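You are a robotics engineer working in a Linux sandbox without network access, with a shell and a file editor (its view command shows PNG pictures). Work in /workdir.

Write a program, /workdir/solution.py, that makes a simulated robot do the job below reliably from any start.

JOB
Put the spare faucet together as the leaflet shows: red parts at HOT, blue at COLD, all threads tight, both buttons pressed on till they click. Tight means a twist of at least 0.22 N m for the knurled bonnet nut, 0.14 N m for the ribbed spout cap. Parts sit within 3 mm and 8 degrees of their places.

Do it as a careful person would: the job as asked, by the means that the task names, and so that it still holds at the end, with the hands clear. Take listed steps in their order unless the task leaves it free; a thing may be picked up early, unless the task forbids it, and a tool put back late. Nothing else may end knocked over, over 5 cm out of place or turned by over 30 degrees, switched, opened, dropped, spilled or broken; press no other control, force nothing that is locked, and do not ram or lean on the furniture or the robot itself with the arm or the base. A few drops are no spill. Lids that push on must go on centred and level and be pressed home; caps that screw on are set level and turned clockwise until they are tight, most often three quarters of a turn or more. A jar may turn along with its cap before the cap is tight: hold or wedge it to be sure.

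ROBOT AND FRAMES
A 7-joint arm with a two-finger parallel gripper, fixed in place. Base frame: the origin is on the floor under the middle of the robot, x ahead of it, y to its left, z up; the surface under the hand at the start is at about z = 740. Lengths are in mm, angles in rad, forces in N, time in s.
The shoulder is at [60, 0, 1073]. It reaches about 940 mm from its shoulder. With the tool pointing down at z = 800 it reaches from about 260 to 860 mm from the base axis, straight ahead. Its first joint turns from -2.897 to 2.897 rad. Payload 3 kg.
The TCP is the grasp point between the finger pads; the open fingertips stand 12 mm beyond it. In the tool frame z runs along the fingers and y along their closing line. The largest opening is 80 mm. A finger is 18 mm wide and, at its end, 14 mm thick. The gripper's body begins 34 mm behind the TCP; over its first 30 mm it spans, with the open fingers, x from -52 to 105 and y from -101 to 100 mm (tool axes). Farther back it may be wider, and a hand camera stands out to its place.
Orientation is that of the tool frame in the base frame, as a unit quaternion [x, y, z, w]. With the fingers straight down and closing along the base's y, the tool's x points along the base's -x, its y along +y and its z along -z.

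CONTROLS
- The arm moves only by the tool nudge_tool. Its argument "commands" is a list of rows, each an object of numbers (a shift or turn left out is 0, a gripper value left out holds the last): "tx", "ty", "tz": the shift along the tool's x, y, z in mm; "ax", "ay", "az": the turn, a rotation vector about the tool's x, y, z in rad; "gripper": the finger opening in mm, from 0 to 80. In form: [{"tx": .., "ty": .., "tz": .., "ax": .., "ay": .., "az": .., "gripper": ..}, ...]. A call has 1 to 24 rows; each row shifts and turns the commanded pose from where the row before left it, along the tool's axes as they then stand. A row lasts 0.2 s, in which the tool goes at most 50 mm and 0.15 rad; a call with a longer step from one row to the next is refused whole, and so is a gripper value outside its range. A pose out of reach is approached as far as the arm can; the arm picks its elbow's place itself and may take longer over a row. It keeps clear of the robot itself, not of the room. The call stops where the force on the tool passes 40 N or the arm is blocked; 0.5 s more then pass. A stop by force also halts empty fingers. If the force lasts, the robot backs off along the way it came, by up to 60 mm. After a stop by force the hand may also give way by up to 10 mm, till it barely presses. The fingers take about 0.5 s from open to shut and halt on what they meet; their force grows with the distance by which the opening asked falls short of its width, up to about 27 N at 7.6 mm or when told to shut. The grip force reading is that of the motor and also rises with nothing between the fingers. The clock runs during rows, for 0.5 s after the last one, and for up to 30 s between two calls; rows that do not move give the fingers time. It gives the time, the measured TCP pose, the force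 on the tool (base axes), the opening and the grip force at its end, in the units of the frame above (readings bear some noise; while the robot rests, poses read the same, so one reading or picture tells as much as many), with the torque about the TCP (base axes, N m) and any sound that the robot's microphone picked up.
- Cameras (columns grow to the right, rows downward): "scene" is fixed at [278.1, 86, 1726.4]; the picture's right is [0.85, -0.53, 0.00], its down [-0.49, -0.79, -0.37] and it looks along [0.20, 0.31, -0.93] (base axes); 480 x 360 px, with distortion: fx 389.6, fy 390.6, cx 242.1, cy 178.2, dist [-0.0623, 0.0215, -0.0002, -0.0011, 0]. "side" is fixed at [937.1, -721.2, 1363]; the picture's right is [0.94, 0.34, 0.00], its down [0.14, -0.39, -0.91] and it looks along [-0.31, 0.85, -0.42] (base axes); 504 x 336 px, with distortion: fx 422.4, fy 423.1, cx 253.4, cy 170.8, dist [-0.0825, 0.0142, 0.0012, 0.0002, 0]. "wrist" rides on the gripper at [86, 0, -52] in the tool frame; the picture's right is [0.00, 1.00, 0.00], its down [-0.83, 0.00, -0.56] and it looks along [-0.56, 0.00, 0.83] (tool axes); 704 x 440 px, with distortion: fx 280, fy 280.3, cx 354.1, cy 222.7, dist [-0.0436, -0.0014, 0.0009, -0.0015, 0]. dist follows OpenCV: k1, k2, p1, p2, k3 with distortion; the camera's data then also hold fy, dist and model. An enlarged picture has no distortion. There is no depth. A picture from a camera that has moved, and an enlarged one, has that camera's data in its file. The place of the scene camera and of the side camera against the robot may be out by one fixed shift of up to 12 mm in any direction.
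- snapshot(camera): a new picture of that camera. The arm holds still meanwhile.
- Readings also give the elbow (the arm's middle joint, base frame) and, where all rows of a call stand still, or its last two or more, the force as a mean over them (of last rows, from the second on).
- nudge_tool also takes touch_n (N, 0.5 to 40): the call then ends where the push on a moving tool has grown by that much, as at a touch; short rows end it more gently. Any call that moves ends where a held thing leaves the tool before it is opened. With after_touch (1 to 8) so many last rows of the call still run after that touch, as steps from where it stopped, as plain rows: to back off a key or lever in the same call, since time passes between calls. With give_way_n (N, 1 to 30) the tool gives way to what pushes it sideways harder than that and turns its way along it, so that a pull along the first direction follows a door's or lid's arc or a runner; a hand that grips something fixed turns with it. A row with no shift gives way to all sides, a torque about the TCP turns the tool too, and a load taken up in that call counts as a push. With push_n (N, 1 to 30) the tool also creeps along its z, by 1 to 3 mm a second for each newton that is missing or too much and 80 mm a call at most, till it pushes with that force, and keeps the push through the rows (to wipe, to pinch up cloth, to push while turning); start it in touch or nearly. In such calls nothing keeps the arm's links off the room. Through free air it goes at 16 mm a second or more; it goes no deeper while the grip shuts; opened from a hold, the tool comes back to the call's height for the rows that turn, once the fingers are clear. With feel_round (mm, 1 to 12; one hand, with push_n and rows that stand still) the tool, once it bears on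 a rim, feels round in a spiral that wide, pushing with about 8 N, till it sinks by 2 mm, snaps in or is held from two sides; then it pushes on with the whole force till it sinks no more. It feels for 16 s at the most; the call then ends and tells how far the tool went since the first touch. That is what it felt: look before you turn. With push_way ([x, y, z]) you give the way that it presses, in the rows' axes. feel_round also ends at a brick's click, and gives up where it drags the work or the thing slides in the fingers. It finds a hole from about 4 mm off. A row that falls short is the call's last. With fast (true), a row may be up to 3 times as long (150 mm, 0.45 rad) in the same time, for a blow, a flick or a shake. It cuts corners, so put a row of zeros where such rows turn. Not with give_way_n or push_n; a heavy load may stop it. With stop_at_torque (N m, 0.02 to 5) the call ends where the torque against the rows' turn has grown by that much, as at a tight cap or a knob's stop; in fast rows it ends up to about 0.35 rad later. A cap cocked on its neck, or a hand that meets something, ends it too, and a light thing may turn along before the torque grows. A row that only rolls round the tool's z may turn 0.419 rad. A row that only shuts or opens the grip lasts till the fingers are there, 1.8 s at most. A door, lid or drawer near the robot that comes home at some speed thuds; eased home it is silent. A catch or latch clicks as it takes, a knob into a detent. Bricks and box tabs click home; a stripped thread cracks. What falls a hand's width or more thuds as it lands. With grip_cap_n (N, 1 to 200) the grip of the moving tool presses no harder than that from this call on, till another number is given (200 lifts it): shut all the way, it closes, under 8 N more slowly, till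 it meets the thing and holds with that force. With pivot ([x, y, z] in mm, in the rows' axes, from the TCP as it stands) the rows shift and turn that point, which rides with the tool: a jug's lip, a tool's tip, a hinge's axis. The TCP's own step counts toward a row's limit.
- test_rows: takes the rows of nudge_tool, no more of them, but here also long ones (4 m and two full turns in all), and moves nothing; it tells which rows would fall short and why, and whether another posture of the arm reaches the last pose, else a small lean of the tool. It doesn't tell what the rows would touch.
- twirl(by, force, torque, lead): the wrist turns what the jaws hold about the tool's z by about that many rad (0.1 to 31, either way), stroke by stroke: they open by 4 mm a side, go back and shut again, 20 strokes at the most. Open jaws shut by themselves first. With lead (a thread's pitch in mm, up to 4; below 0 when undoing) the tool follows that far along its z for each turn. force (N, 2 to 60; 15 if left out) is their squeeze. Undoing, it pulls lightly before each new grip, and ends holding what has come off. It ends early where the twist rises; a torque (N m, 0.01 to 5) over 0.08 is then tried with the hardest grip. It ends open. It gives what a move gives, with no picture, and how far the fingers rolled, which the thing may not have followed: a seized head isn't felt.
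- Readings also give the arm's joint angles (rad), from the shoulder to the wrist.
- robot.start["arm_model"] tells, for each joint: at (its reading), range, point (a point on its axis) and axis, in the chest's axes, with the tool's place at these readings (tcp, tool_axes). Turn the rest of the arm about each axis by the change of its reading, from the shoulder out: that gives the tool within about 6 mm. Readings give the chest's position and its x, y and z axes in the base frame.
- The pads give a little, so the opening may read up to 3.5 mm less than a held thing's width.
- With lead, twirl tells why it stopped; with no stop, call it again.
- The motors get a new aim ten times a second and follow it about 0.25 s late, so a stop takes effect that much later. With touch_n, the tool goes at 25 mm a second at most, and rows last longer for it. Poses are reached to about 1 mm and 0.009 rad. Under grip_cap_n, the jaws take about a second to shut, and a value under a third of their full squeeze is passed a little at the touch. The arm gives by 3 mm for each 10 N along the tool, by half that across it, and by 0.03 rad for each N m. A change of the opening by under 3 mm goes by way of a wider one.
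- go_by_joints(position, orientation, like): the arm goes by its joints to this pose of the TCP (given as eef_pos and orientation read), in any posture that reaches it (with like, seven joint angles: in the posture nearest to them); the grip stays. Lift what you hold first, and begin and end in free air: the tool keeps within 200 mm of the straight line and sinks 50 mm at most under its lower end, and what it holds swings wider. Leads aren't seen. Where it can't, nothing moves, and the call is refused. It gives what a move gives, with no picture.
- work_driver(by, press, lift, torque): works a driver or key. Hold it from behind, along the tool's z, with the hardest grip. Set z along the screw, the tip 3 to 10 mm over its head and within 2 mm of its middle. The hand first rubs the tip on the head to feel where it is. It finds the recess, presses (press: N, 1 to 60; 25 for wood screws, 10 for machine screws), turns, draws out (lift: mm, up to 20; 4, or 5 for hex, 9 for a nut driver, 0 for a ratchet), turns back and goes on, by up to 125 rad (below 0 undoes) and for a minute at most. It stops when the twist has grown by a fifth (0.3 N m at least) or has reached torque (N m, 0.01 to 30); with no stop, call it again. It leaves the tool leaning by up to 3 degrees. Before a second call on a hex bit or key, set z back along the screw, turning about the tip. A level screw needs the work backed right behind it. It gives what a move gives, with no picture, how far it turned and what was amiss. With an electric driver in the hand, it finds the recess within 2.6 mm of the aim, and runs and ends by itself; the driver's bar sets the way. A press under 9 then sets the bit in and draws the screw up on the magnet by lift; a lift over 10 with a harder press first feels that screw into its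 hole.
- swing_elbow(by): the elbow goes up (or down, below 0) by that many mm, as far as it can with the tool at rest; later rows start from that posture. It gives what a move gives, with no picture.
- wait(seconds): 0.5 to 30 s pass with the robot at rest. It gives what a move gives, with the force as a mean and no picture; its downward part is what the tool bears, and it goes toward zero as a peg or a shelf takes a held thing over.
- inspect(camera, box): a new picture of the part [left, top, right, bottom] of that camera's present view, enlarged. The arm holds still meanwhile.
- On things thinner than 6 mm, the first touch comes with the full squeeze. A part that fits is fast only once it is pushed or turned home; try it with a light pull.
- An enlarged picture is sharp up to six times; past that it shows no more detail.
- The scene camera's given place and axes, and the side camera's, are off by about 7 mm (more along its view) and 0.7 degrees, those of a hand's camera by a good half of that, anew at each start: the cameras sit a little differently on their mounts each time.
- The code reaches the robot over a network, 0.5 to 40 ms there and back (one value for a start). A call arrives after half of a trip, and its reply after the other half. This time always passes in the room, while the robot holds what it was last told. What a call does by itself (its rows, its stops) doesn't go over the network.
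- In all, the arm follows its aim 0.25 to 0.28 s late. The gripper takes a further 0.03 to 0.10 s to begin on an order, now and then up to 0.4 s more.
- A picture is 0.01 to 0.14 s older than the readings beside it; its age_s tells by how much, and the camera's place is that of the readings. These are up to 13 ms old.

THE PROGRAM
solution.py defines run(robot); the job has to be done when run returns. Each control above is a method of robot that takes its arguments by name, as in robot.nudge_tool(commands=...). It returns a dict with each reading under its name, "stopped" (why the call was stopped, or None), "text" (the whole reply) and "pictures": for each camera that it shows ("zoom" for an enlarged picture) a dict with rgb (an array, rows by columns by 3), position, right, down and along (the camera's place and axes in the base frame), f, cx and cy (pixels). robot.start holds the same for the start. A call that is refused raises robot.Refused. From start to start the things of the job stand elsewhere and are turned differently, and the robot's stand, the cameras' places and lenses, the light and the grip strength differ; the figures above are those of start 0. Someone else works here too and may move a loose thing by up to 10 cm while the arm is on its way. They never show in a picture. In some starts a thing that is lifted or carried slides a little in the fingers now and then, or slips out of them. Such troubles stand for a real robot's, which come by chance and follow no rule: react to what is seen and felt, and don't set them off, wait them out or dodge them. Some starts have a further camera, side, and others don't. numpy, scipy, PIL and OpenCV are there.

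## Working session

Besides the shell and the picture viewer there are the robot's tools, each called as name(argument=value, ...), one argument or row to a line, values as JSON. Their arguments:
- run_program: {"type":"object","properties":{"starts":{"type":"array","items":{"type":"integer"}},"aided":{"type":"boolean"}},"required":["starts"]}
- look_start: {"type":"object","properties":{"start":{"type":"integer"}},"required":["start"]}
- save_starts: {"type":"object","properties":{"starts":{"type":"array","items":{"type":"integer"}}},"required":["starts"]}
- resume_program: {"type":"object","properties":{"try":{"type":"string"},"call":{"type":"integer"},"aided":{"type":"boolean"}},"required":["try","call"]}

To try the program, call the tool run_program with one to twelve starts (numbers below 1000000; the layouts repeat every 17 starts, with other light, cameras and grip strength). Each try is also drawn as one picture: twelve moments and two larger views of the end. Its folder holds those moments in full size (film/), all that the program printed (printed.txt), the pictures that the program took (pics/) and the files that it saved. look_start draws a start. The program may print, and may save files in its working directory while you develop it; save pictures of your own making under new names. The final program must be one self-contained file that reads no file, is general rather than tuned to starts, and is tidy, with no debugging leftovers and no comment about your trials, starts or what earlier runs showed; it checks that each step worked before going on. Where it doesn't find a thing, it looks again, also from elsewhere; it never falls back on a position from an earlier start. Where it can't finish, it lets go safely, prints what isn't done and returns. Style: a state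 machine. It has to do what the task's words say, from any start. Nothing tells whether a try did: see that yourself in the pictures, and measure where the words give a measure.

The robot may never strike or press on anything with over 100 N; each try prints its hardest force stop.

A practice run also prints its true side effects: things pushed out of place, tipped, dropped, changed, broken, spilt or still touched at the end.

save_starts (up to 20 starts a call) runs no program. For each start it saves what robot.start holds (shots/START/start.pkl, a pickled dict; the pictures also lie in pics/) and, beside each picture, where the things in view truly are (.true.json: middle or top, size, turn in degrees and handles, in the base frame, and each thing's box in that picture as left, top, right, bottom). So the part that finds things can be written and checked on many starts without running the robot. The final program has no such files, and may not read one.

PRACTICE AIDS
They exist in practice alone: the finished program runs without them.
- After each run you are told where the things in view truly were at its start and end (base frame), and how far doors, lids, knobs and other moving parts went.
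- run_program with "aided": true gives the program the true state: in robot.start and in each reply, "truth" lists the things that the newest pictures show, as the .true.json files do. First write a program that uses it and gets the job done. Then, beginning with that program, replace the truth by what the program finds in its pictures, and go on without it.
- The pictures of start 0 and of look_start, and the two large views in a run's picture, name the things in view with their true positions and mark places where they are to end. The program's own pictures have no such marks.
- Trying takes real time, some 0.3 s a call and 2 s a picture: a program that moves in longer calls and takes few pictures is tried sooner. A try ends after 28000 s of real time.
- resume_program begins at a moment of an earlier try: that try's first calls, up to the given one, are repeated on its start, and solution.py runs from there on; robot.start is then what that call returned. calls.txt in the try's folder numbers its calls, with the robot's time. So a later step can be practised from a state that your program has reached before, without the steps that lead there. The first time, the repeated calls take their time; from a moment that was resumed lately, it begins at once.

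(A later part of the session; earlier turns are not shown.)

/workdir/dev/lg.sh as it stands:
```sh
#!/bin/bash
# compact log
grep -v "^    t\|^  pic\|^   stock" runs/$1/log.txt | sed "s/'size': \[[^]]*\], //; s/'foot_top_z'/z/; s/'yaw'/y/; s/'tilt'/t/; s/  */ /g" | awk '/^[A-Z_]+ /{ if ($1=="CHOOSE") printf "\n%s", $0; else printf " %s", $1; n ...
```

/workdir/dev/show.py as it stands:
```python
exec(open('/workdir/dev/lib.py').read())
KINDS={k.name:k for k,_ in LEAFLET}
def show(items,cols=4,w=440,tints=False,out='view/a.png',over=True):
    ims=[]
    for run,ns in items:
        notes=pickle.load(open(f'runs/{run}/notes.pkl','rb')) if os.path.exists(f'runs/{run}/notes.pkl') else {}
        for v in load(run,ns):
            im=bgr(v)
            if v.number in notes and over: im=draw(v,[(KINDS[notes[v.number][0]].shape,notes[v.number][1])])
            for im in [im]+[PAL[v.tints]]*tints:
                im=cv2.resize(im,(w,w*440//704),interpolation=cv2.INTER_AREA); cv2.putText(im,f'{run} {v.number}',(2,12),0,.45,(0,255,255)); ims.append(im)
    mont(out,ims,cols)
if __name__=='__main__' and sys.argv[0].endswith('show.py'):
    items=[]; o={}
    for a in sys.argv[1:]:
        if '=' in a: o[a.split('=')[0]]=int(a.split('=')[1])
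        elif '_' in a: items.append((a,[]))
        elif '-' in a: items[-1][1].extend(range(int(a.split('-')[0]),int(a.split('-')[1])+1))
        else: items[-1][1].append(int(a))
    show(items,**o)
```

```bash
cd /workdir && grep -n -B8 -A1 "sits too high" runs/019_start3/log.txt | grep -v "    t" | cut -c1-200; grep -n -B14 -A12 "knob did not go on" runs/019_start3/log.txt | cut -c1-230; grep -n "stems" runs/019_start3/log.txt;  grep -n "part acrylic" runs/019_start3/log.txt
```

```text
168-CHECK rubber seat call115
170-  pic 44 by look_round
172-  pic 45 by look_round
174-  pic 46 by look_round
175:!! CHECK: the rubber seat sits too high
176-  => part rubber seat [ 504.42 -287.41  807.27] yaw-30.0 tilt0.0 h66.8 score 0.46 TRUE d[0.42 0.59 7.27] {'size': [17.0, 17.0, 10.0], 'yaw': 148.0, 'tilt': 17, 'foot_top_z': [797.0, 814.0]}
--
190-CHECK rubber seat call131
192-  pic 47 by look_round
194-  pic 48 by look_round
196-  pic 49 by look_round
197:!! CHECK: the rubber seat sits too high
198-  => part rubber seat [ 504.33 -287.64  786.65] yaw-30.0 tilt0.0 h46.2 score 0.87 TRUE d[0.33 0.36 2.65] {'size': [17.0, 17.0, 10.0], 'yaw': 155.0, 'tilt': 0, 'foot_top_z': [784.0, 794.0]}
--
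209-CHECK rubber seat call144
211-  pic 50 by look_round
213-  pic 51 by look_round
215-  pic 52 by look_round
216:!! CHECK: the rubber seat sits too high
217-  => part rubber seat [ 504.23 -287.62  786.48] yaw-30.0 tilt0.0 h46.0 score 0.87 TRUE d[0.23 0.38 2.48] {'size': [17.0, 17.0, 10.0], 'yaw': 155.0, 'tilt': 0, 'foot_top_z': [784.0, 794.0]}
669-    t789 n2  p[647.5, -143.1, 868.5] e[-0.55  0.58  0.52] j3 -0.2 yaw2.47 lean0.01 F[-0.2, -0.1, -0.3] Mz-0.02 g42.8/35.3  
670-  pic 117 by look_at
671-  inhand [0. 0. 0.] [0. 0. 0.] 0.62 -> 0.62
672-  => held [ 0.02  0.19 14.55] [ 0.01 -0.   -1.  ] 58 
673-INSERT acrylic knob call452
674-    t791 n2  p[647.6, -142.8, 860.4] e[-0.45  0.88  0.42] j3 -0.2 yaw2.48 lean0.01 F[0.6, -0.4, -0.4] Mz0.02 g42.8/35.2  
675-    t792 n1  p[647.6, -142.9, 860.6] e[-0.45  0.78  0.62] j3 -0.2 yaw2.48 lean0.01 F[0.1, -0.3, -0.3] Mz0.0 g42.8/35.3  
676-    t793 n1  p[648.6, -143.8, 859.3] e[ 0.55 -0.12 -0.68] j3 -0.2 yaw2.48 lean0.01 F[-0.7, -0.3, -0.3] Mz-0.02 g42.8/35.0  
677-    t794 n1  p[647.7, -143.9, 860.6] e[-0.35 -0.22  0.62] j3 -0.2 yaw2.47 lean0.01 F[-0.4, -1.3, 0.2] Mz0.0 g42.8/35.2  
678-    t796 n12 {'touch_n': 6} p[647.9, -144.0, 847.5] e[-0.15 -0.32 16.32] j3 -0.2 yaw2.47 lean0.01 F[-1.2, -0.4, 0.6] Mz-0.01 g42.8/35.2  stopped in row 8: the force on the tool changed by as much as was aske
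679-    t802 n3 {'push_n': 8, 'feel_round': 3} p[646.5, -144.1, 848.1] e[-1.4 -0.1  0.6] j3 -0.2 yaw2.46 lean0.02 F[0.6, 1.0, 2.0] Mz0.0 g42.8/34.9  stopped in row 3: it sank and bears again, or is held from two sides; 
680-    t808 n24 {'push_n': 5, 'pivot': [0.017326524338159288, 0.18842539112984014, 14.548228718486484], 'stop_at_torque': 0.1} p[646.9, -144.6, 840.8] e[ 0.4 -0.5 -7.3] j3 0.5 yaw-2.57 lean0.03 F[-1.4, 0.9, 3.8] Mz-0.1 g42.9/34.5
681-    t809 n4 {'touch_n': 6} p[646.9, -144.7, 839.5] e[ 0.   -0.1   8.32] j3 0.6 yaw-2.57 lean0.03 F[-0.6, -0.1, -1.9] Mz-0.1 g42.9/34.9  stopped in row 3: the force on the tool changed by as much as was aske
682-    t811 n5  p[646.1, -145.0, 886.8] e[-0.8  -0.3   0.82] j3 0.8 yaw-2.57 lean0.02 F[0.3, -0.4, -0.1] Mz-0.02 g42.9/34.2  
683:!! INSERT: the acrylic knob did not go on
684-CARRY acrylic knob call461
685-!! CARRY: there is no clear way for the hand
686-RECOVER acrylic knob call461
687-    t812 n0 {'seconds': 0.5} p[646.2, -144.8, 886.7] e[-0.7  -0.1   0.72] j3 0.8 yaw-2.57 lean0.02 F[-0.1, 1.1, -0.6] Mz-0.01 g42.9/34.8  
688-    t814 n5 {'touch_n': 15} p[646.1, -145.1, 910.5] e[-0.17 -0.22  1.23] j3 0.9 yaw-2.57 lean0.02 F[0.0, 0.6, 0.1] Mz0.0 g42.9/34.3  
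689-PARK acrylic knob call463
690-  pic 118 by look_at
691-  inhand [0. 0. 0.] [0. 0. 0.] 0.52 -> 0.52
692-!! PARK: there is no clear way for the hand
693-RECOVER acrylic knob call464
694-    t816 n0 {'seconds': 0.5} p[646.2, -144.9, 910.3] e[-0.07 -0.02  1.03] j3 0.9 yaw-2.57 lean0.02 F[0.2, -0.4, -0.3] Mz-0.04 g42.9/34.3  
695-    t817 n1 {'touch_n': 15} p[646.1, -144.8, 911.3] e[-0.15  0.09  1.03] j3 0.9 yaw-2.57 lean0.02 F[-0.3, -0.7, -0.6] Mz-0.01 g42.9/34.3  
458:  => stems {1: np.float64(51.7)}
551:  => stems {1: np.float64(51.7), -1: np.float64(42.7)}
650:  => part acrylic knob [ 350.88 -211.82  740.44] yaw29.2 tilt0.0 h0.0 score 0.53 TRUE d[-0.12  0.18  0.19] {'size': [44.0, 44.0, 22.0], 'yaw': 34.0, 'tilt': 0, 'foot_top_z': [740.0, 762.0]}
```

```bash
cd /workdir && dev/lg.sh 019_start6 | tail -n +7 | cut -c1-420 | head -12; grep "stock" runs/019_start6/log.txt | head -16
```

```text
CHOOSE bonnet nut call198 LOCATE ag[0.38 0.07 0. ] 0.90 [ 227.94 -397.12 740.67] yaw0.0 tilt0.0 h0.0 score 0.90 TRUE d[-0.06 -0.12 0.67] {y: 123.0, t: 0, z: [740.0, 754.0]} PLAN => held [ 0. 0. 15.] [ 0. 0. -1.] 49.6  APPROACH ag[0.32 0.17 0. ] 0.93 GRASP => held [ 0.86 0.11 14.72] [-0. -0. -1.] 49.6  CARRY inhand [0. 0. 0.] [0. 0. 0.] 0.87 -> 0.87 => held [ 0.86 0.11 14.72] [-0. -0. -1.] 49.6  INSERT CHECK [ 356.68 
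CHOOSE bonnet nut call272 LOCATE ag[ 0.12 -0.07 0. ] 0.94 [ 528.76 -604.14 740.67] yaw0.0 tilt0.0 h0.0 score 0.94 TRUE d[-0.24 -0.14 0.67] {y: -168.0, t: 0, z: [740.0, 754.0]} PLAN => held [ 2.44 0. 14.85] [-0.28 0. -0.96] 49.6  APPROACH ag[-0.49 -0.06 0. ] 0.18 SEARCH body [ 254.95 -659.91 740.67] yaw-90.0 tilt0.0 err [ 5.11 -2.03 -2.96] clutter 12 leaflets 1 rest 1 cpu 8
CHOOSE bonnet nut call284 LOCATE ag[-0.63 0.37 0. ] 0.93 [ 528.05 -603.84 740.67] yaw0.0 tilt0.0 h0.0 score 0.93 TRUE d[-0.95 0.16 0.67] {y: -168.0, t: 0, z: [740.0, 754.0]} PLAN => held [ 2.44 0. 14.85] [-0.28 0. -0.96] 49.6  APPROACH ag[ 0.03 -0.17 0. ] 0.18 SEARCH body [ 254.95 -659.91 740.67] yaw-90.0 tilt0.0 err [ 5.11 -2.03 -2.96] clutter 12 leaflets 1 rest 1 cpu 9
CHOOSE bonnet nut call296 LOCATE ag[-0.27 0.38 0. ] 0.94 [ 528.44 -603.82 740.67] yaw0.0 tilt0.0 h0.0 score 0.94 TRUE d[-0.56 0.18 0.67] {y: -168.0, t: 0, z: [740.0, 754.0]} PLAN => held [ 2.44 0. 14.85] [-0.28 0. -0.96] 49.6  APPROACH ag[-0.77 0.09 0. ] 0.19 SEARCH body [ 254.95 -659.91 740.67] yaw-90.0 tilt0.0 err [ 5.11 -2.03 -2.96] clutter 12 leaflets 1 rest 1 cpu 8
CHOOSE bonnet nut call308 LOCATE ag[-0.04 0.19 0. ] 0.93 [ 528.64 -603.87 740.67] yaw0.0 tilt0.0 h0.0 score 0.93 TRUE d[-0.36 0.13 0.67] {y: -168.0, t: 0, z: [740.0, 754.0]} PLAN => held [ 2.44 0. 14.85] [-0.28 0. -0.96] 49.6  APPROACH ag[-0.02 -0.34 0. ] 0.21 SEARCH body [ 254.95 -659.91 740.67] yaw-90.0 tilt0.0 err [ 5.11 -2.03 -2.96] clutter 14 leaflets 1 rest 1 cpu 7
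CHOOSE bonnet nut call320 LOCATE ag[0.08 0.03 0. ] 0.94 [ 528.49 -604.14 740.67] yaw0.0 tilt0.0 h0.0 score 0.94 TRUE d[-0.51 -0.14 0.67] {y: -168.0, t: 0, z: [740.0, 754.0]} PLAN => held [ 2.44 0. 14.85] [-0.28 0. -0.96] 49.6  APPROACH ag[-0.32 -0.13 0. ] 0.30 SEARCH body [ 254.95 -659.91 740.67] yaw-90.0 tilt0.0 err [ 5.11 -2.03 -2.96] clutter 12 leaflets 1 rest 1 cpu 8
CHOOSE bonnet nut call333 LOCATE ag[-0.14 0.07 0. ] 0.94 [ 528.69 -604.13 740.67] yaw0.0 tilt0.0 h0.0 score 0.94 TRUE d[-0.31 -0.13 0.67] {y: -168.0, t: 0, z: [740.0, 754.0]} PLAN => held [ 2.44 0. 14.85] [-0.28 0. -0.96] 49.6  APPROACH ag[-0.52 0.15 0. ] 0.25 SEARCH body [ 254.95 -659.91 740.67] yaw-90.0 tilt0.0 err [ 5.11 -2.03 -2.96] clutter 12 leaflets 1 rest 1 cpu 8
CHOOSE bonnet nut call345 LOCATE ag[-0.14 0.2 0. ] 0.93 [ 528.47 -604.03 740.67] yaw0.0 tilt0.0 h0.0 score 0.93 TRUE d[-0.53 -0.03 0.67] {y: -168.0, t: 0, z: [740.0, 754.0]} PLAN => held [ 2.44 0. 14.85] [-0.28 0. -0.96] 49.6  APPROACH ag[ 0.95 -0.36 0. ] 0.17 SEARCH body [ 254.95 -659.91 740.67] yaw-90.0 tilt0.0 err [ 5.11 -2.03 -2.96] clutter 12 leaflets 1 rest 1 cpu 8
CHOOSE bonnet nut call357 LOCATE ag[0.1 0.23 0. ] 0.94 [ 528.79 -603.97 740.67] yaw0.0 tilt0.0 h0.0 score 0.94 TRUE d[-0.21 0.03 0.67] {y: -168.0, t: 0, z: [740.0, 754.0]} PLAN => held [ 2.44 0. 14.85] [-0.28 0. -0.96] 49.6  APPROACH ag[-0.1 -0.09 0. ] 0.23 SEARCH body [ 254.95 -659.91 740.67] yaw-90.0 tilt0.0 err [ 5.11 -2.03 -2.96] clutter 12 leaflets 1 rest 1 cpu 8
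CHOOSE bonnet nut call369 LOCATE ag[-0.11 0.03 0. ] 0.94 [ 528.55 -604.17 740.67] yaw0.0 tilt0.0 h0.0 score 0.94 TRUE d[-0.45 -0.17 0.67] {y: -168.0, t: 0, z: [740.0, 754.0]} PLAN => held [ 2.44 -0. 14.85] [-0.28 0. -0.96] 49.6  APPROACH ag[-0.43 -0.16 0. ] 0.20 SEARCH body [ 254.95 -659.91 740.67] yaw-90.0 tilt0.0 err [ 5.11 -2.03 -2.96] clutter 12 leaflets 1 rest 1 cpu 8
CHOOSE bonnet nut call381 LOCATE ag[-0.17 0.47 0. ] 0.94 [ 528.67 -603.79 740.67] yaw0.0 tilt0.0 h0.0 score 0.94 TRUE d[-0.33 0.21 0.67] {y: -168.0, t: 0, z: [740.0, 754.0]} PLAN => held [ 2.44 0. 14.85] [-0.28 0. -0.96] 49.6  APPROACH ag[-0.46 -0.24 0. ] 0.16 SEARCH body [ 254.95 -659.91 740.67] yaw-90.0 tilt0.0 err [ 5.11 -2.03 -2.96] clutter 12 leaflets 1 rest 1 cpu 8
CHOOSE bonnet nut call393 LOCATE ag[0.35 0.24 0. ] 0.94 [ 528.74 -604.08 740.67] yaw0.0 tilt0.0 h0.0 score 0.94 TRUE d[-0.26 -0.08 0.67] {y: -168.0, t: 0, z: [740.0, 754.0]} PLAN => held [ 2.44 0. 14.85] [-0.28 0. -0.96] 49.6  APPROACH ag[-0.36 0.22 0. ] 0.16 SEARCH body [ 254.95 -659.91 740.67] yaw-90.0 tilt0.0 err [ 5.11 -2.03 -2.96] clutter 12 leaflets 1 rest 1 cpu 8
   stock spout [ 462.67 -624.84  744.01] yaw160.5 tilt12.3 0.89
   stock blue button [  16.12 -762.79  740.67] yaw0.0 tilt0.0 0.87
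   stock red button [ 539.02 -442.86  740.67] yaw0.0 tilt0.0 0.86
   stock rubber seat [ 433.64 -522.03  740.67] yaw0.0 tilt0.0 0.83
   stock rubber seat [  28.91 -530.12  740.67] yaw0.0 tilt0.0 0.82
   stock bonnet nut [ 227.46 -397.15  740.67] yaw0.0 tilt0.0 0.78
   stock chrome bell [ 226.61 -739.6   740.67] yaw0.0 tilt0.0 0.75
   stock nylon ring [  73.71 -387.76  740.67] yaw0.0 tilt0.0 0.75
   stock red cartridge [ 262.33 -559.79  740.67] yaw0.0 tilt0.0 0.71
   stock diverter [ 180.04 -520.33  740.67] yaw0.0 tilt0.0 0.70
   stock blue cartridge [ 491.47 -399.4   740.67] yaw0.0 tilt0.0 0.69
   stock spout cap [ 450.62 -457.57  740.67] yaw0.0 tilt0.0 0.67
   stock bonnet nut [ 528.54 -604.27  740.67] yaw0.0 tilt0.0 0.65
   stock chrome bell [ 509.22 -701.07  740.67] yaw0.0 tilt0.0 0.57
   stock acrylic knob [ 367.03 -393.73  740.67] yaw0.0 tilt0.0 0.57
   stock acrylic knob [   4.1  -611.82  740.67] yaw0.0 tilt0.0 0.55
```

```bash
cd /workdir && grep -A12 "^APPROACH bonnet nut call27" runs/019_start6/log.txt | grep pic; grep -B12 "part acrylic" runs/019_start3/log.txt | grep pic;  grep -B10 "stems" runs/019_start3/log.txt | grep pic; grep "cartridge.*TRUE" runs/019_start3/log.txt | cut -c1-200
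```

```text
  pic 80 by look_at
  pic 81 by look_round
  pic 82 by look_round
  pic 83 by look_round
  pic 112 by look_round
  pic 113 by look_round
  pic 114 by look_round
  pic 83 by look_at
  pic 84 by look_round
  pic 85 by look_round
  pic 86 by look_round
  pic 94 by look_at
  pic 95 by look_round
  pic 96 by look_round
  pic 97 by look_round
  => part red cartridge [ 297.02 -312.99  740.44] yaw79.1 tilt0.0 h0.0 score 0.79 TRUE d[0.02 0.01 0.69] {'size': [25.0, 25.0, 47.0], 'yaw': 169.0, 'tilt': 0, 'foot_top_z': [740.0, 787.0]}
  => part red cartridge [ 231.59 -342.51  740.44] yaw79.8 tilt0.0 h0.0 score 0.80 TRUE d[-0.41  0.49  0.69] {'size': [25.0, 25.0, 47.0], 'yaw': 170.0, 'tilt': 0, 'foot_top_z': [740.0, 787.0]}
  => part red cartridge [ 648.06 -143.83  795.38] yaw135.0 tilt0.0 h54.9 score 0.86 TRUE d[0.06 0.17 0.63] {'size': [25.0, 25.0, 47.0], 'yaw': -132.0, 'tilt': 0, 'foot_top_z': [794.0, 841.0]}
  => part blue cartridge [596.43 130.16 740.44] yaw83.3 tilt0.0 h0.0 score 0.83 TRUE d[0.43 0.16 0.69] {'size': [25.0, 25.0, 47.0], 'yaw': 172.0, 'tilt': 0, 'foot_top_z': [740.0, 787.0]}
  => part blue cartridge [ 504.29 -287.43  794.95] yaw45.0 tilt0.0 h54.5 score 0.79 TRUE d[0.29 0.57 0.2 ] {'size': [25.0, 25.0, 47.0], 'yaw': 133.0, 'tilt': 0, 'foot_top_z': [794.0, 841.0]}
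```

```bash
cd /workdir && python3 dev/show.py 019_start6 80 019_start3 44 45 84-86 112-114 117 118 cols=4 w=460; python3 - <<'EOF'
exec(open('/workdir/dev/show.py').read())
show([('019_start6',[80])],tints=True,cols=2,w=600,out='view/b.png')
EOF
```

```text
(no output)
```

View /workdir/view/a.png

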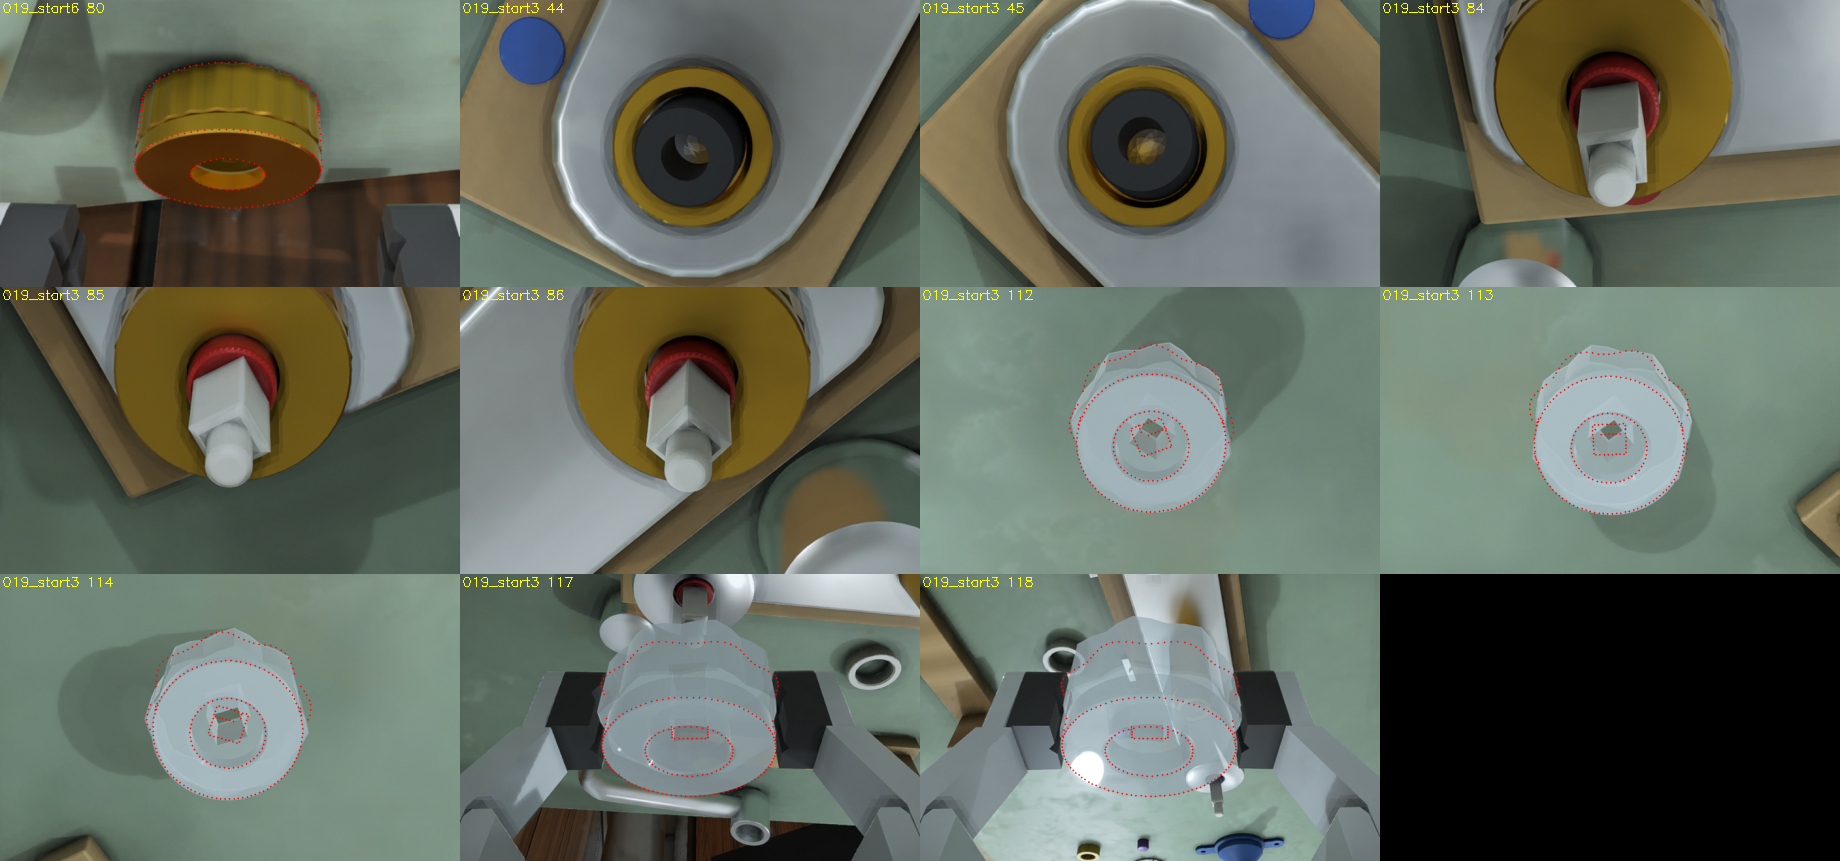

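View /workdir/view/b.png

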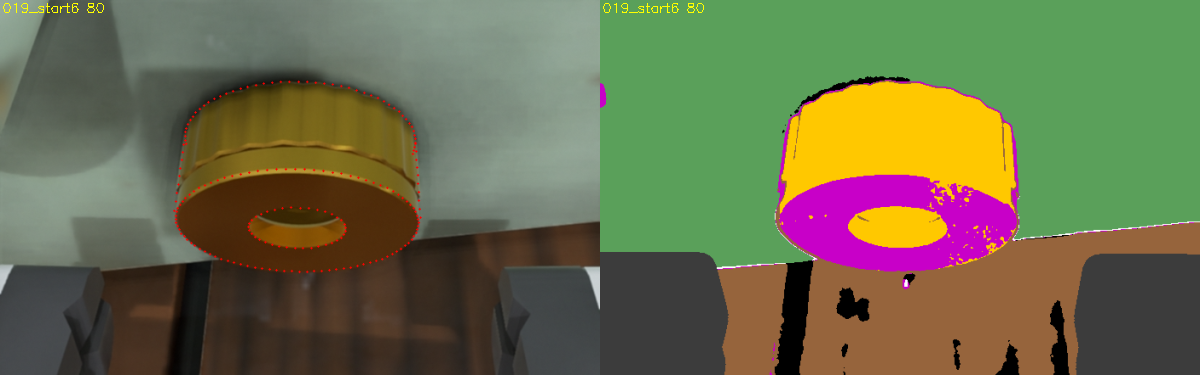

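```bash
cd /workdir && grep -A1 "sits too high" runs/019_start11/log.txt | cut -c1-200; grep -B22 -m1 "sits too high" runs/019_start3/log.txt | head -16 | cut -c1-200; grep -B8 -A4 "!! PARK\|!! GRASP" runs/019_start11/log.txt | cut -c1-190;  grep -B3 -A3 "!! SURVEY" runs/019_start8/log.txt | cut -c1-190
```

```text
!! CHECK: the rubber seat sits too high
  => part rubber seat [464.63 539.57 808.63] yaw-30.0 tilt0.0 h68.2 score 0.43 TRUE d[ 0.63 -0.43  7.63] {'size': [17.0, 17.0, 10.0], 'yaw': -88.0, 'tilt': 19, 'foot_top_z': [798.0, 814.0]}
  => held [-0.61  0.05 16.45] [ 0.  0. -1.] 31.4 
CARRY rubber seat call105
    t213 n8  p[503.5, -287.1, 854.1] e[-0.97 -0.06  1.91] j3 -0.4 yaw-1.83 lean0.00 F[0.4, 0.1, 0.4] Mz0.02 g15.6/34.8  
    t214 n2  p[503.8, -286.5, 835.6] e[-0.67  0.54  1.41] j3 -0.4 yaw-1.83 lean0.01 F[-0.2, 0.1, 0.4] Mz0.04 g15.6/34.8  
  pic 43 by look_at
  inhand [0. 0. 0.] [0. 0. 0.] 0.65 -> 0.65
  => held [-0.61  0.05 16.45] [ 0.  0. -1.] 31.4 
INSERT rubber seat call108
    t215 n2  p[503.8, -286.4, 826.9] e[-0.67  0.64  0.71] j3 -0.4 yaw-1.83 lean0.00 F[-0.7, -0.5, 0.4] Mz-0.01 g15.6/34.6  
    t216 n1  p[504.0, -287.5, 826.3] e[-0.47 -0.46  0.11] j3 -0.4 yaw-1.83 lean0.00 F[-0.3, -0.6, -0.6] Mz-0.03 g15.6/35.4  
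    t217 n1  p[504.0, -287.4, 826.4] e[-0.47 -0.36  0.21] j3 -0.4 yaw-1.83 lean0.00 F[0.0, 1.2, -0.1] Mz0.02 g15.6/35.2  
    t218 n1  p[505.1, -287.0, 826.1] e[ 0.63  0.04 -0.09] j3 -0.4 yaw-1.83 lean0.01 F[-0.1, -0.2, 0.6] Mz0.0 g15.6/35.3  
    t220 n7 {'touch_n': 6} p[505.2, -287.1, 820.4] e[ 0.73 -0.06  9.51] j3 -0.4 yaw-1.83 lean0.01 F[-0.7, -0.7, 0.2] Mz0.01 g15.6/35.0  stopped in row 5: the force on the tool changed by as much as wa
    t221 n1  p[505.2, -287.1, 820.4] e[0. 0. 0.] j3 -0.4 yaw-1.83 lean0.01 F[-0.1, 0.8, -0.5] Mz-0.01 g24.6/0.1  
    t222 n4  p[505.0, -287.5, 865.9] e[-0.4   0.01  0.5 ] j3 -0.4 yaw-1.83 lean0.01 F[-0.4, -0.6, -0.4] Mz0.02 g24.6/0.1  
CHECK rubber seat call115
    t719 n1  p[313.2, 822.6, 770.6] e[ 0.06 -0.24  0.61] j3 0.3 yaw4.72 lean0.48 F[-0.7, 0.1, 1.2] Mz0.01 g58.2/0.0  
    t720 n1  p[313.3, 822.5, 770.0] e[ 0.16 -0.34  0.01] j3 0.3 yaw4.72 lean0.48 F[-0.3, 0.4, -0.1] Mz-0.01 g44.1/32.3  
  pic 101 by look_at
    t722 n4  p[311.9, 789.4, 831.7] e[-1.24 -1.43 -0.54] j3 0.3 yaw4.72 lean0.48 F[-0.6, 0.7, -0.1] Mz-0.01 g44.1/31.9  
  => held [-10.38  -0.1   27.9 ] [ 0.45  0.   -0.89] 59 parks
PARK chrome bell call387
  pic 102 by look_at
  inhand [0. 0. 0.] [0. 0. 0.] 0.84 -> 0.84
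!! PARK: there is no clear way for the hand
RECOVER chrome bell call388
    t725 n0 {'seconds': 0.5} p[311.8, 789.4, 831.6] e[-1.34 -1.43 -0.64] j3 0.3 yaw4.72 lean0.48 F[0.1, -0.6, -1.4] Mz0.01 g44.1/32.0  
    t729 n16 {'touch_n': 15} p[312.2, 754.3, 901.7] e[-0.94 -0.67 -0.26] j3 0.4 yaw4.72 lean0.48 F[0.3, 0.2, -0.9] Mz0.01 g44.1/31.6  
PARK chrome bell call390
--
  => held [ -40.46 -144.92  -26.4 ] [ 0.98 -0.   -0.18] 36 parks
APPROACH spout call641
    t1152 n5  p[204.6, 492.7, 827.0] e[-0.37  0.34 -1.36] j3 0.2 yaw3.51 lean0.32 F[0.1, -0.1, -0.3] Mz0.0 g35.9/0.0  
    t1154 n2  p[204.1, 492.3, 826.0] e[-0.73  0.48 -0.69] j3 0.2 yaw3.52 lean0.32 F[-0.9, -0.6, -0.2] Mz0.03 g35.9/0.1  
  pic 170 by look_at
  again spout [-0.31  0.06  0.  ] 0.89
GRASP spout call644
    t1157 n14 {'touch_n': 5} p[201.9, 478.3, 781.5] e[ 2.27  7.45 19.98] j3 0.2 yaw3.52 lean0.32 F[0.5, 0.7, 1.4] Mz0.03 g35.9/0.0  stopped in row 12: the force on the tool changed by as muc
!! GRASP: the fingers met something beside the spout
RECOVER spout call645
    t1158 n0 {'seconds': 0.5} p[201.1, 477.4, 781.7] e[-0.8 -0.9  0.2] j3 0.2 yaw3.52 lean0.32 F[-0.2, 0.4, 0.0] Mz0.02 g35.9/0.0  
    t1159 n1  p[201.3, 477.5, 782.0] e[-0.6 -0.8  0.5] j3 0.2 yaw3.51 lean0.32 F[0.8, -0.7, 2.1] Mz0.01 g45.4/0.0  
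    t1164 n20 {'touch_n': 15} p[209.5, 507.9, 877.4] e[ 0.33 -0.92  0.95] j3 0.3 yaw3.51 lean0.32 F[0.6, -0.5, 0.3] Mz0.02 g45.5/0.1  
    t41 n0 {'by': 300} p[546.8, 249.9, 956.8] e[ 0.87 -1.49  0.54] j3 -2.2 yaw0.00 lean0.45 F[0.7, -0.2, 0.1] Mz0.01 g80.0/0.0  
  pic 13 by survey
    t42 n5  p[546.0, 394.3, 957.4] e[ -0.29 -36.09   1.14] j3 -1.6 yaw0.00 lean0.45 F[0.2, -0.7, 0.0] Mz-0.03 g80.0/0.0   row 4 (row 4: joint 1 at its end (1 is at the shoulder); short by 36
!! SURVEY: a move fell short (out of reach)
RECOVER rubber seat call36
    t44 n0 {'seconds': 0.5} p[545.9, 394.3, 957.6] e[-0.1  0.   0.2] j3 -1.6 yaw0.00 lean0.45 F[-0.5, -0.1, 0.0] Mz0.01 g80.0/0.0  
    t44 n1  p[545.9, 394.3, 957.6] e[-0.1  0.   0.2] j3 -1.6 yaw0.00 lean0.45 F[-0.7, -0.4, -0.4] Mz-0.01 g80.0/0.0  
```

```bash
cd /workdir && grep -B8 -A32 "^!! [CG]" runs/019_start9/log.txt | grep -v "stock\|pic " | cut -c1-170
```

```text
    t587 n4 {'touch_n': 5} p[708.9, 37.1, 755.0] e[ 0.45 -0.57  0.  ] j3 -0.0 yaw0.26 lean0.00 F[0.0, 0.0, -0.9] Mz0.01 g49.4/0.1  
    t588 n1  p[708.4, 37.7, 755.1] e[-0.05  0.03  0.1 ] j3 -0.0 yaw0.26 lean0.00 F[0.7, 0.0, 0.3] Mz-0.03 g49.4/0.2  
    t589 n1  p[708.4, 37.7, 755.0] e[-0.05  0.03  0.  ] j3 -0.0 yaw0.26 lean0.00 F[-0.1, -0.2, -0.4] Mz-0.01 g35.1/28.1  
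    t590 n4  p[708.2, 37.8, 824.5] e[-0.25  0.13 -0.5 ] j3 -0.0 yaw0.26 lean0.00 F[-1.1, -0.1, -0.3] Mz-0.02 g0.3/20.9  
  => held [ 0.12 -0.01 14.82] [-0.01 -0.   -1.  ] 49.6 
CARRY bonnet nut call298
    t592 n7  p[708.5, 39.4, 824.8] e[  98.49 -217.39  -61.25] j3 -0.0 yaw0.26 lean0.00 F[0.4, 1.3, 0.2] Mz0.01 g0.3/20.0  stopped in row 1: the held thing left the tool; 
!! CARRY: a move fell short (stopped in row 1: the held thing left the tool; the commanded pose is now the measured one)
RECOVER bonnet nut call299
    t593 n0 {'seconds': 0.5} p[708.6, 38.2, 824.5] e[ 0.1 -1.2 -0.3] j3 -0.0 yaw0.26 lean0.00 F[-0.3, 0.4, -0.5] Mz0.01 g0.3/20.3  
    t594 n1  p[708.6, 38.2, 824.6] e[ 0.1 -1.2 -0.2] j3 -0.0 yaw0.26 lean0.00 F[-0.4, -0.1, 0.1] Mz0.02 g10.0/0.0  
    t598 n18 {'touch_n': 15} p[707.9, 38.0, 908.8] e[-0.43 -1.38 -1.4 ] j3 -0.0 yaw0.26 lean0.00 F[-0.4, -0.2, 0.3] Mz0.0 g10.0/0.0  
CHOOSE bonnet nut call302
SEARCH bonnet nut call302
    t602 n13  p[712.9, 24.2, 952.7] e[-0.06 -1.25 -0.71] j3 -0.2 yaw-1.24 lean0.24 F[-0.1, 1.0, -0.4] Mz0.0 g79.8/0.0  
    t606 n17  p[719.0, 44.8, 952.1] e[-0.25 -1.65 -1.31] j3 0.0 yaw0.66 lean0.25 F[-0.5, -0.2, 0.7] Mz-0.02 g79.8/0.1  
    t611 n17  p[697.7, 44.5, 952.6] e[ 0.35 -1.12 -0.81] j3 0.3 yaw2.56 lean0.25 F[0.6, 0.1, 0.3] Mz-0.01 g79.8/0.1  
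  body [610.02 155.15 740.23] yaw0.0 tilt0.0 err [-2.55  0.52 -2.16] clutter 21 leaflets 1 rest 1
  cpu 4
CHOOSE bonnet nut call308
LOCATE bonnet nut call308
    t616 n4  p[695.6, 42.3, 847.6] e[-0.66 -1.27 -0.16] j3 0.3 yaw2.55 lean0.03 F[0.2, -0.2, -0.4] Mz0.0 g79.8/0.0  
    t620 n16  p[722.2, 42.2, 846.8] e[-0.   -2.21 -0.96] j3 -0.1 yaw0.65 lean0.02 F[0.3, -0.6, -0.5] Mz0.02 g79.8/0.1  
--
  again acrylic knob [0.43 0.12 0.  ] 0.51
GRASP acrylic knob call511
    t962 n6 {'touch_n': 5} p[714.5, -67.8, 757.0] e[ 0.7  -1.27  2.  ] j3 -0.0 yaw0.39 lean0.01 F[0.1, -1.2, -0.6] Mz-0.01 g58.1/0.1  
    t963 n1  p[713.9, -66.4, 755.8] e[0.1  0.13 0.8 ] j3 -0.0 yaw0.39 lean0.01 F[0.4, 0.3, -0.6] Mz0.02 g58.1/0.0  
    t965 n1  p[713.8, -66.3, 755.6] e[-0.    0.23  0.6 ] j3 -0.0 yaw0.39 lean0.01 F[-1.0, -0.3, 0.4] Mz-0.02 g43.3/27.8  
    t967 n4  p[714.0, -66.2, 825.6] e[0.2  0.33 0.6 ] j3 -0.0 yaw0.39 lean0.00 F[-0.6, -0.6, -0.5] Mz0.01 g0.0/19.5  stopped in row 4: the held thing left the tool; the c
!! GRASP: a move fell short (stopped in row 4: the held thing left the tool; the commanded pose is now the measured one)
RECOVER acrylic knob call516
    t968 n0 {'seconds': 0.5} p[714.0, -66.3, 825.7] e[ 0.  -0.1  0.1] j3 -0.0 yaw0.39 lean0.00 F[0.1, 0.3, 0.6] Mz0.02 g0.0/19.6  
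    t970 n1  p[714.0, -66.2, 825.7] e[0.  0.  0.1] j3 -0.0 yaw0.39 lean0.00 F[1.0, -0.7, -0.3] Mz0.03 g9.9/0.1  
    t974 n17 {'touch_n': 15} p[713.6, -66.2, 910.6] e[-0.6   0.13  0.7 ] j3 -0.0 yaw0.39 lean0.00 F[-0.1, 0.0, -0.3] Mz0.0 g9.9/0.0  
CHOOSE acrylic knob call519
SEARCH acrylic knob call519
    t978 n16  p[715.7, -80.0, 954.3] e[-0.58 -0.42  0.89] j3 -0.2 yaw-1.40 lean0.25 F[0.3, -0.7, 0.0] Mz0.0 g80.0/0.1  
    t982 n17  p[725.5, -59.3, 954.0] e[-0.33  0.55  0.59] j3 -0.0 yaw0.50 lean0.25 F[1.0, -0.1, -0.1] Mz0.0 g80.0/0.0  
    t987 n17  p[702.8, -56.8, 954.0] e[-1.27  0.39  0.59] j3 0.2 yaw2.40 lean0.24 F[-0.6, 0.7, -0.1] Mz-0.03 g80.0/0.0  
  body [610.02 155.15 740.23] yaw0.0 tilt0.0 err [-2.55  0.52 -2.16] clutter 22 leaflets 1 rest 1
  cpu 8
CHOOSE acrylic knob call525
LOCATE acrylic knob call525
    t997 n6  p[745.1, -257.3, 867.3] e[-0.62  0.39  0.13] j3 0.2 yaw2.13 lean0.03 F[0.4, 0.0, -0.3] Mz-0.04 g80.0/0.1  
    t1002 n16  p[766.2, -265.8, 867.0] e[-0.44  0.53 -0.17] j3 -0.1 yaw0.23 lean0.03 F[0.8, 0.0, 0.0] Mz0.01 g80.0/0.1  
    t1006 n16  p[751.3, -283.2, 868.2] e[-0.4   0.13  1.03] j3 -0.5 yaw-1.67 lean0.02 F[0.4, -0.6, -0.6] Mz0.04 g80.0/0.1  
    t1007 n0 {'by': 300} p[751.6, -283.1, 868.2] e[-0.1   0.23  1.03] j3 -0.4 yaw-1.67 lean0.02 F[-0.6, -0.8, -0.1] Mz-0.02 g80.0/0.1  
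  again acrylic knob [7.69 4.54 0.87] 0.31
```

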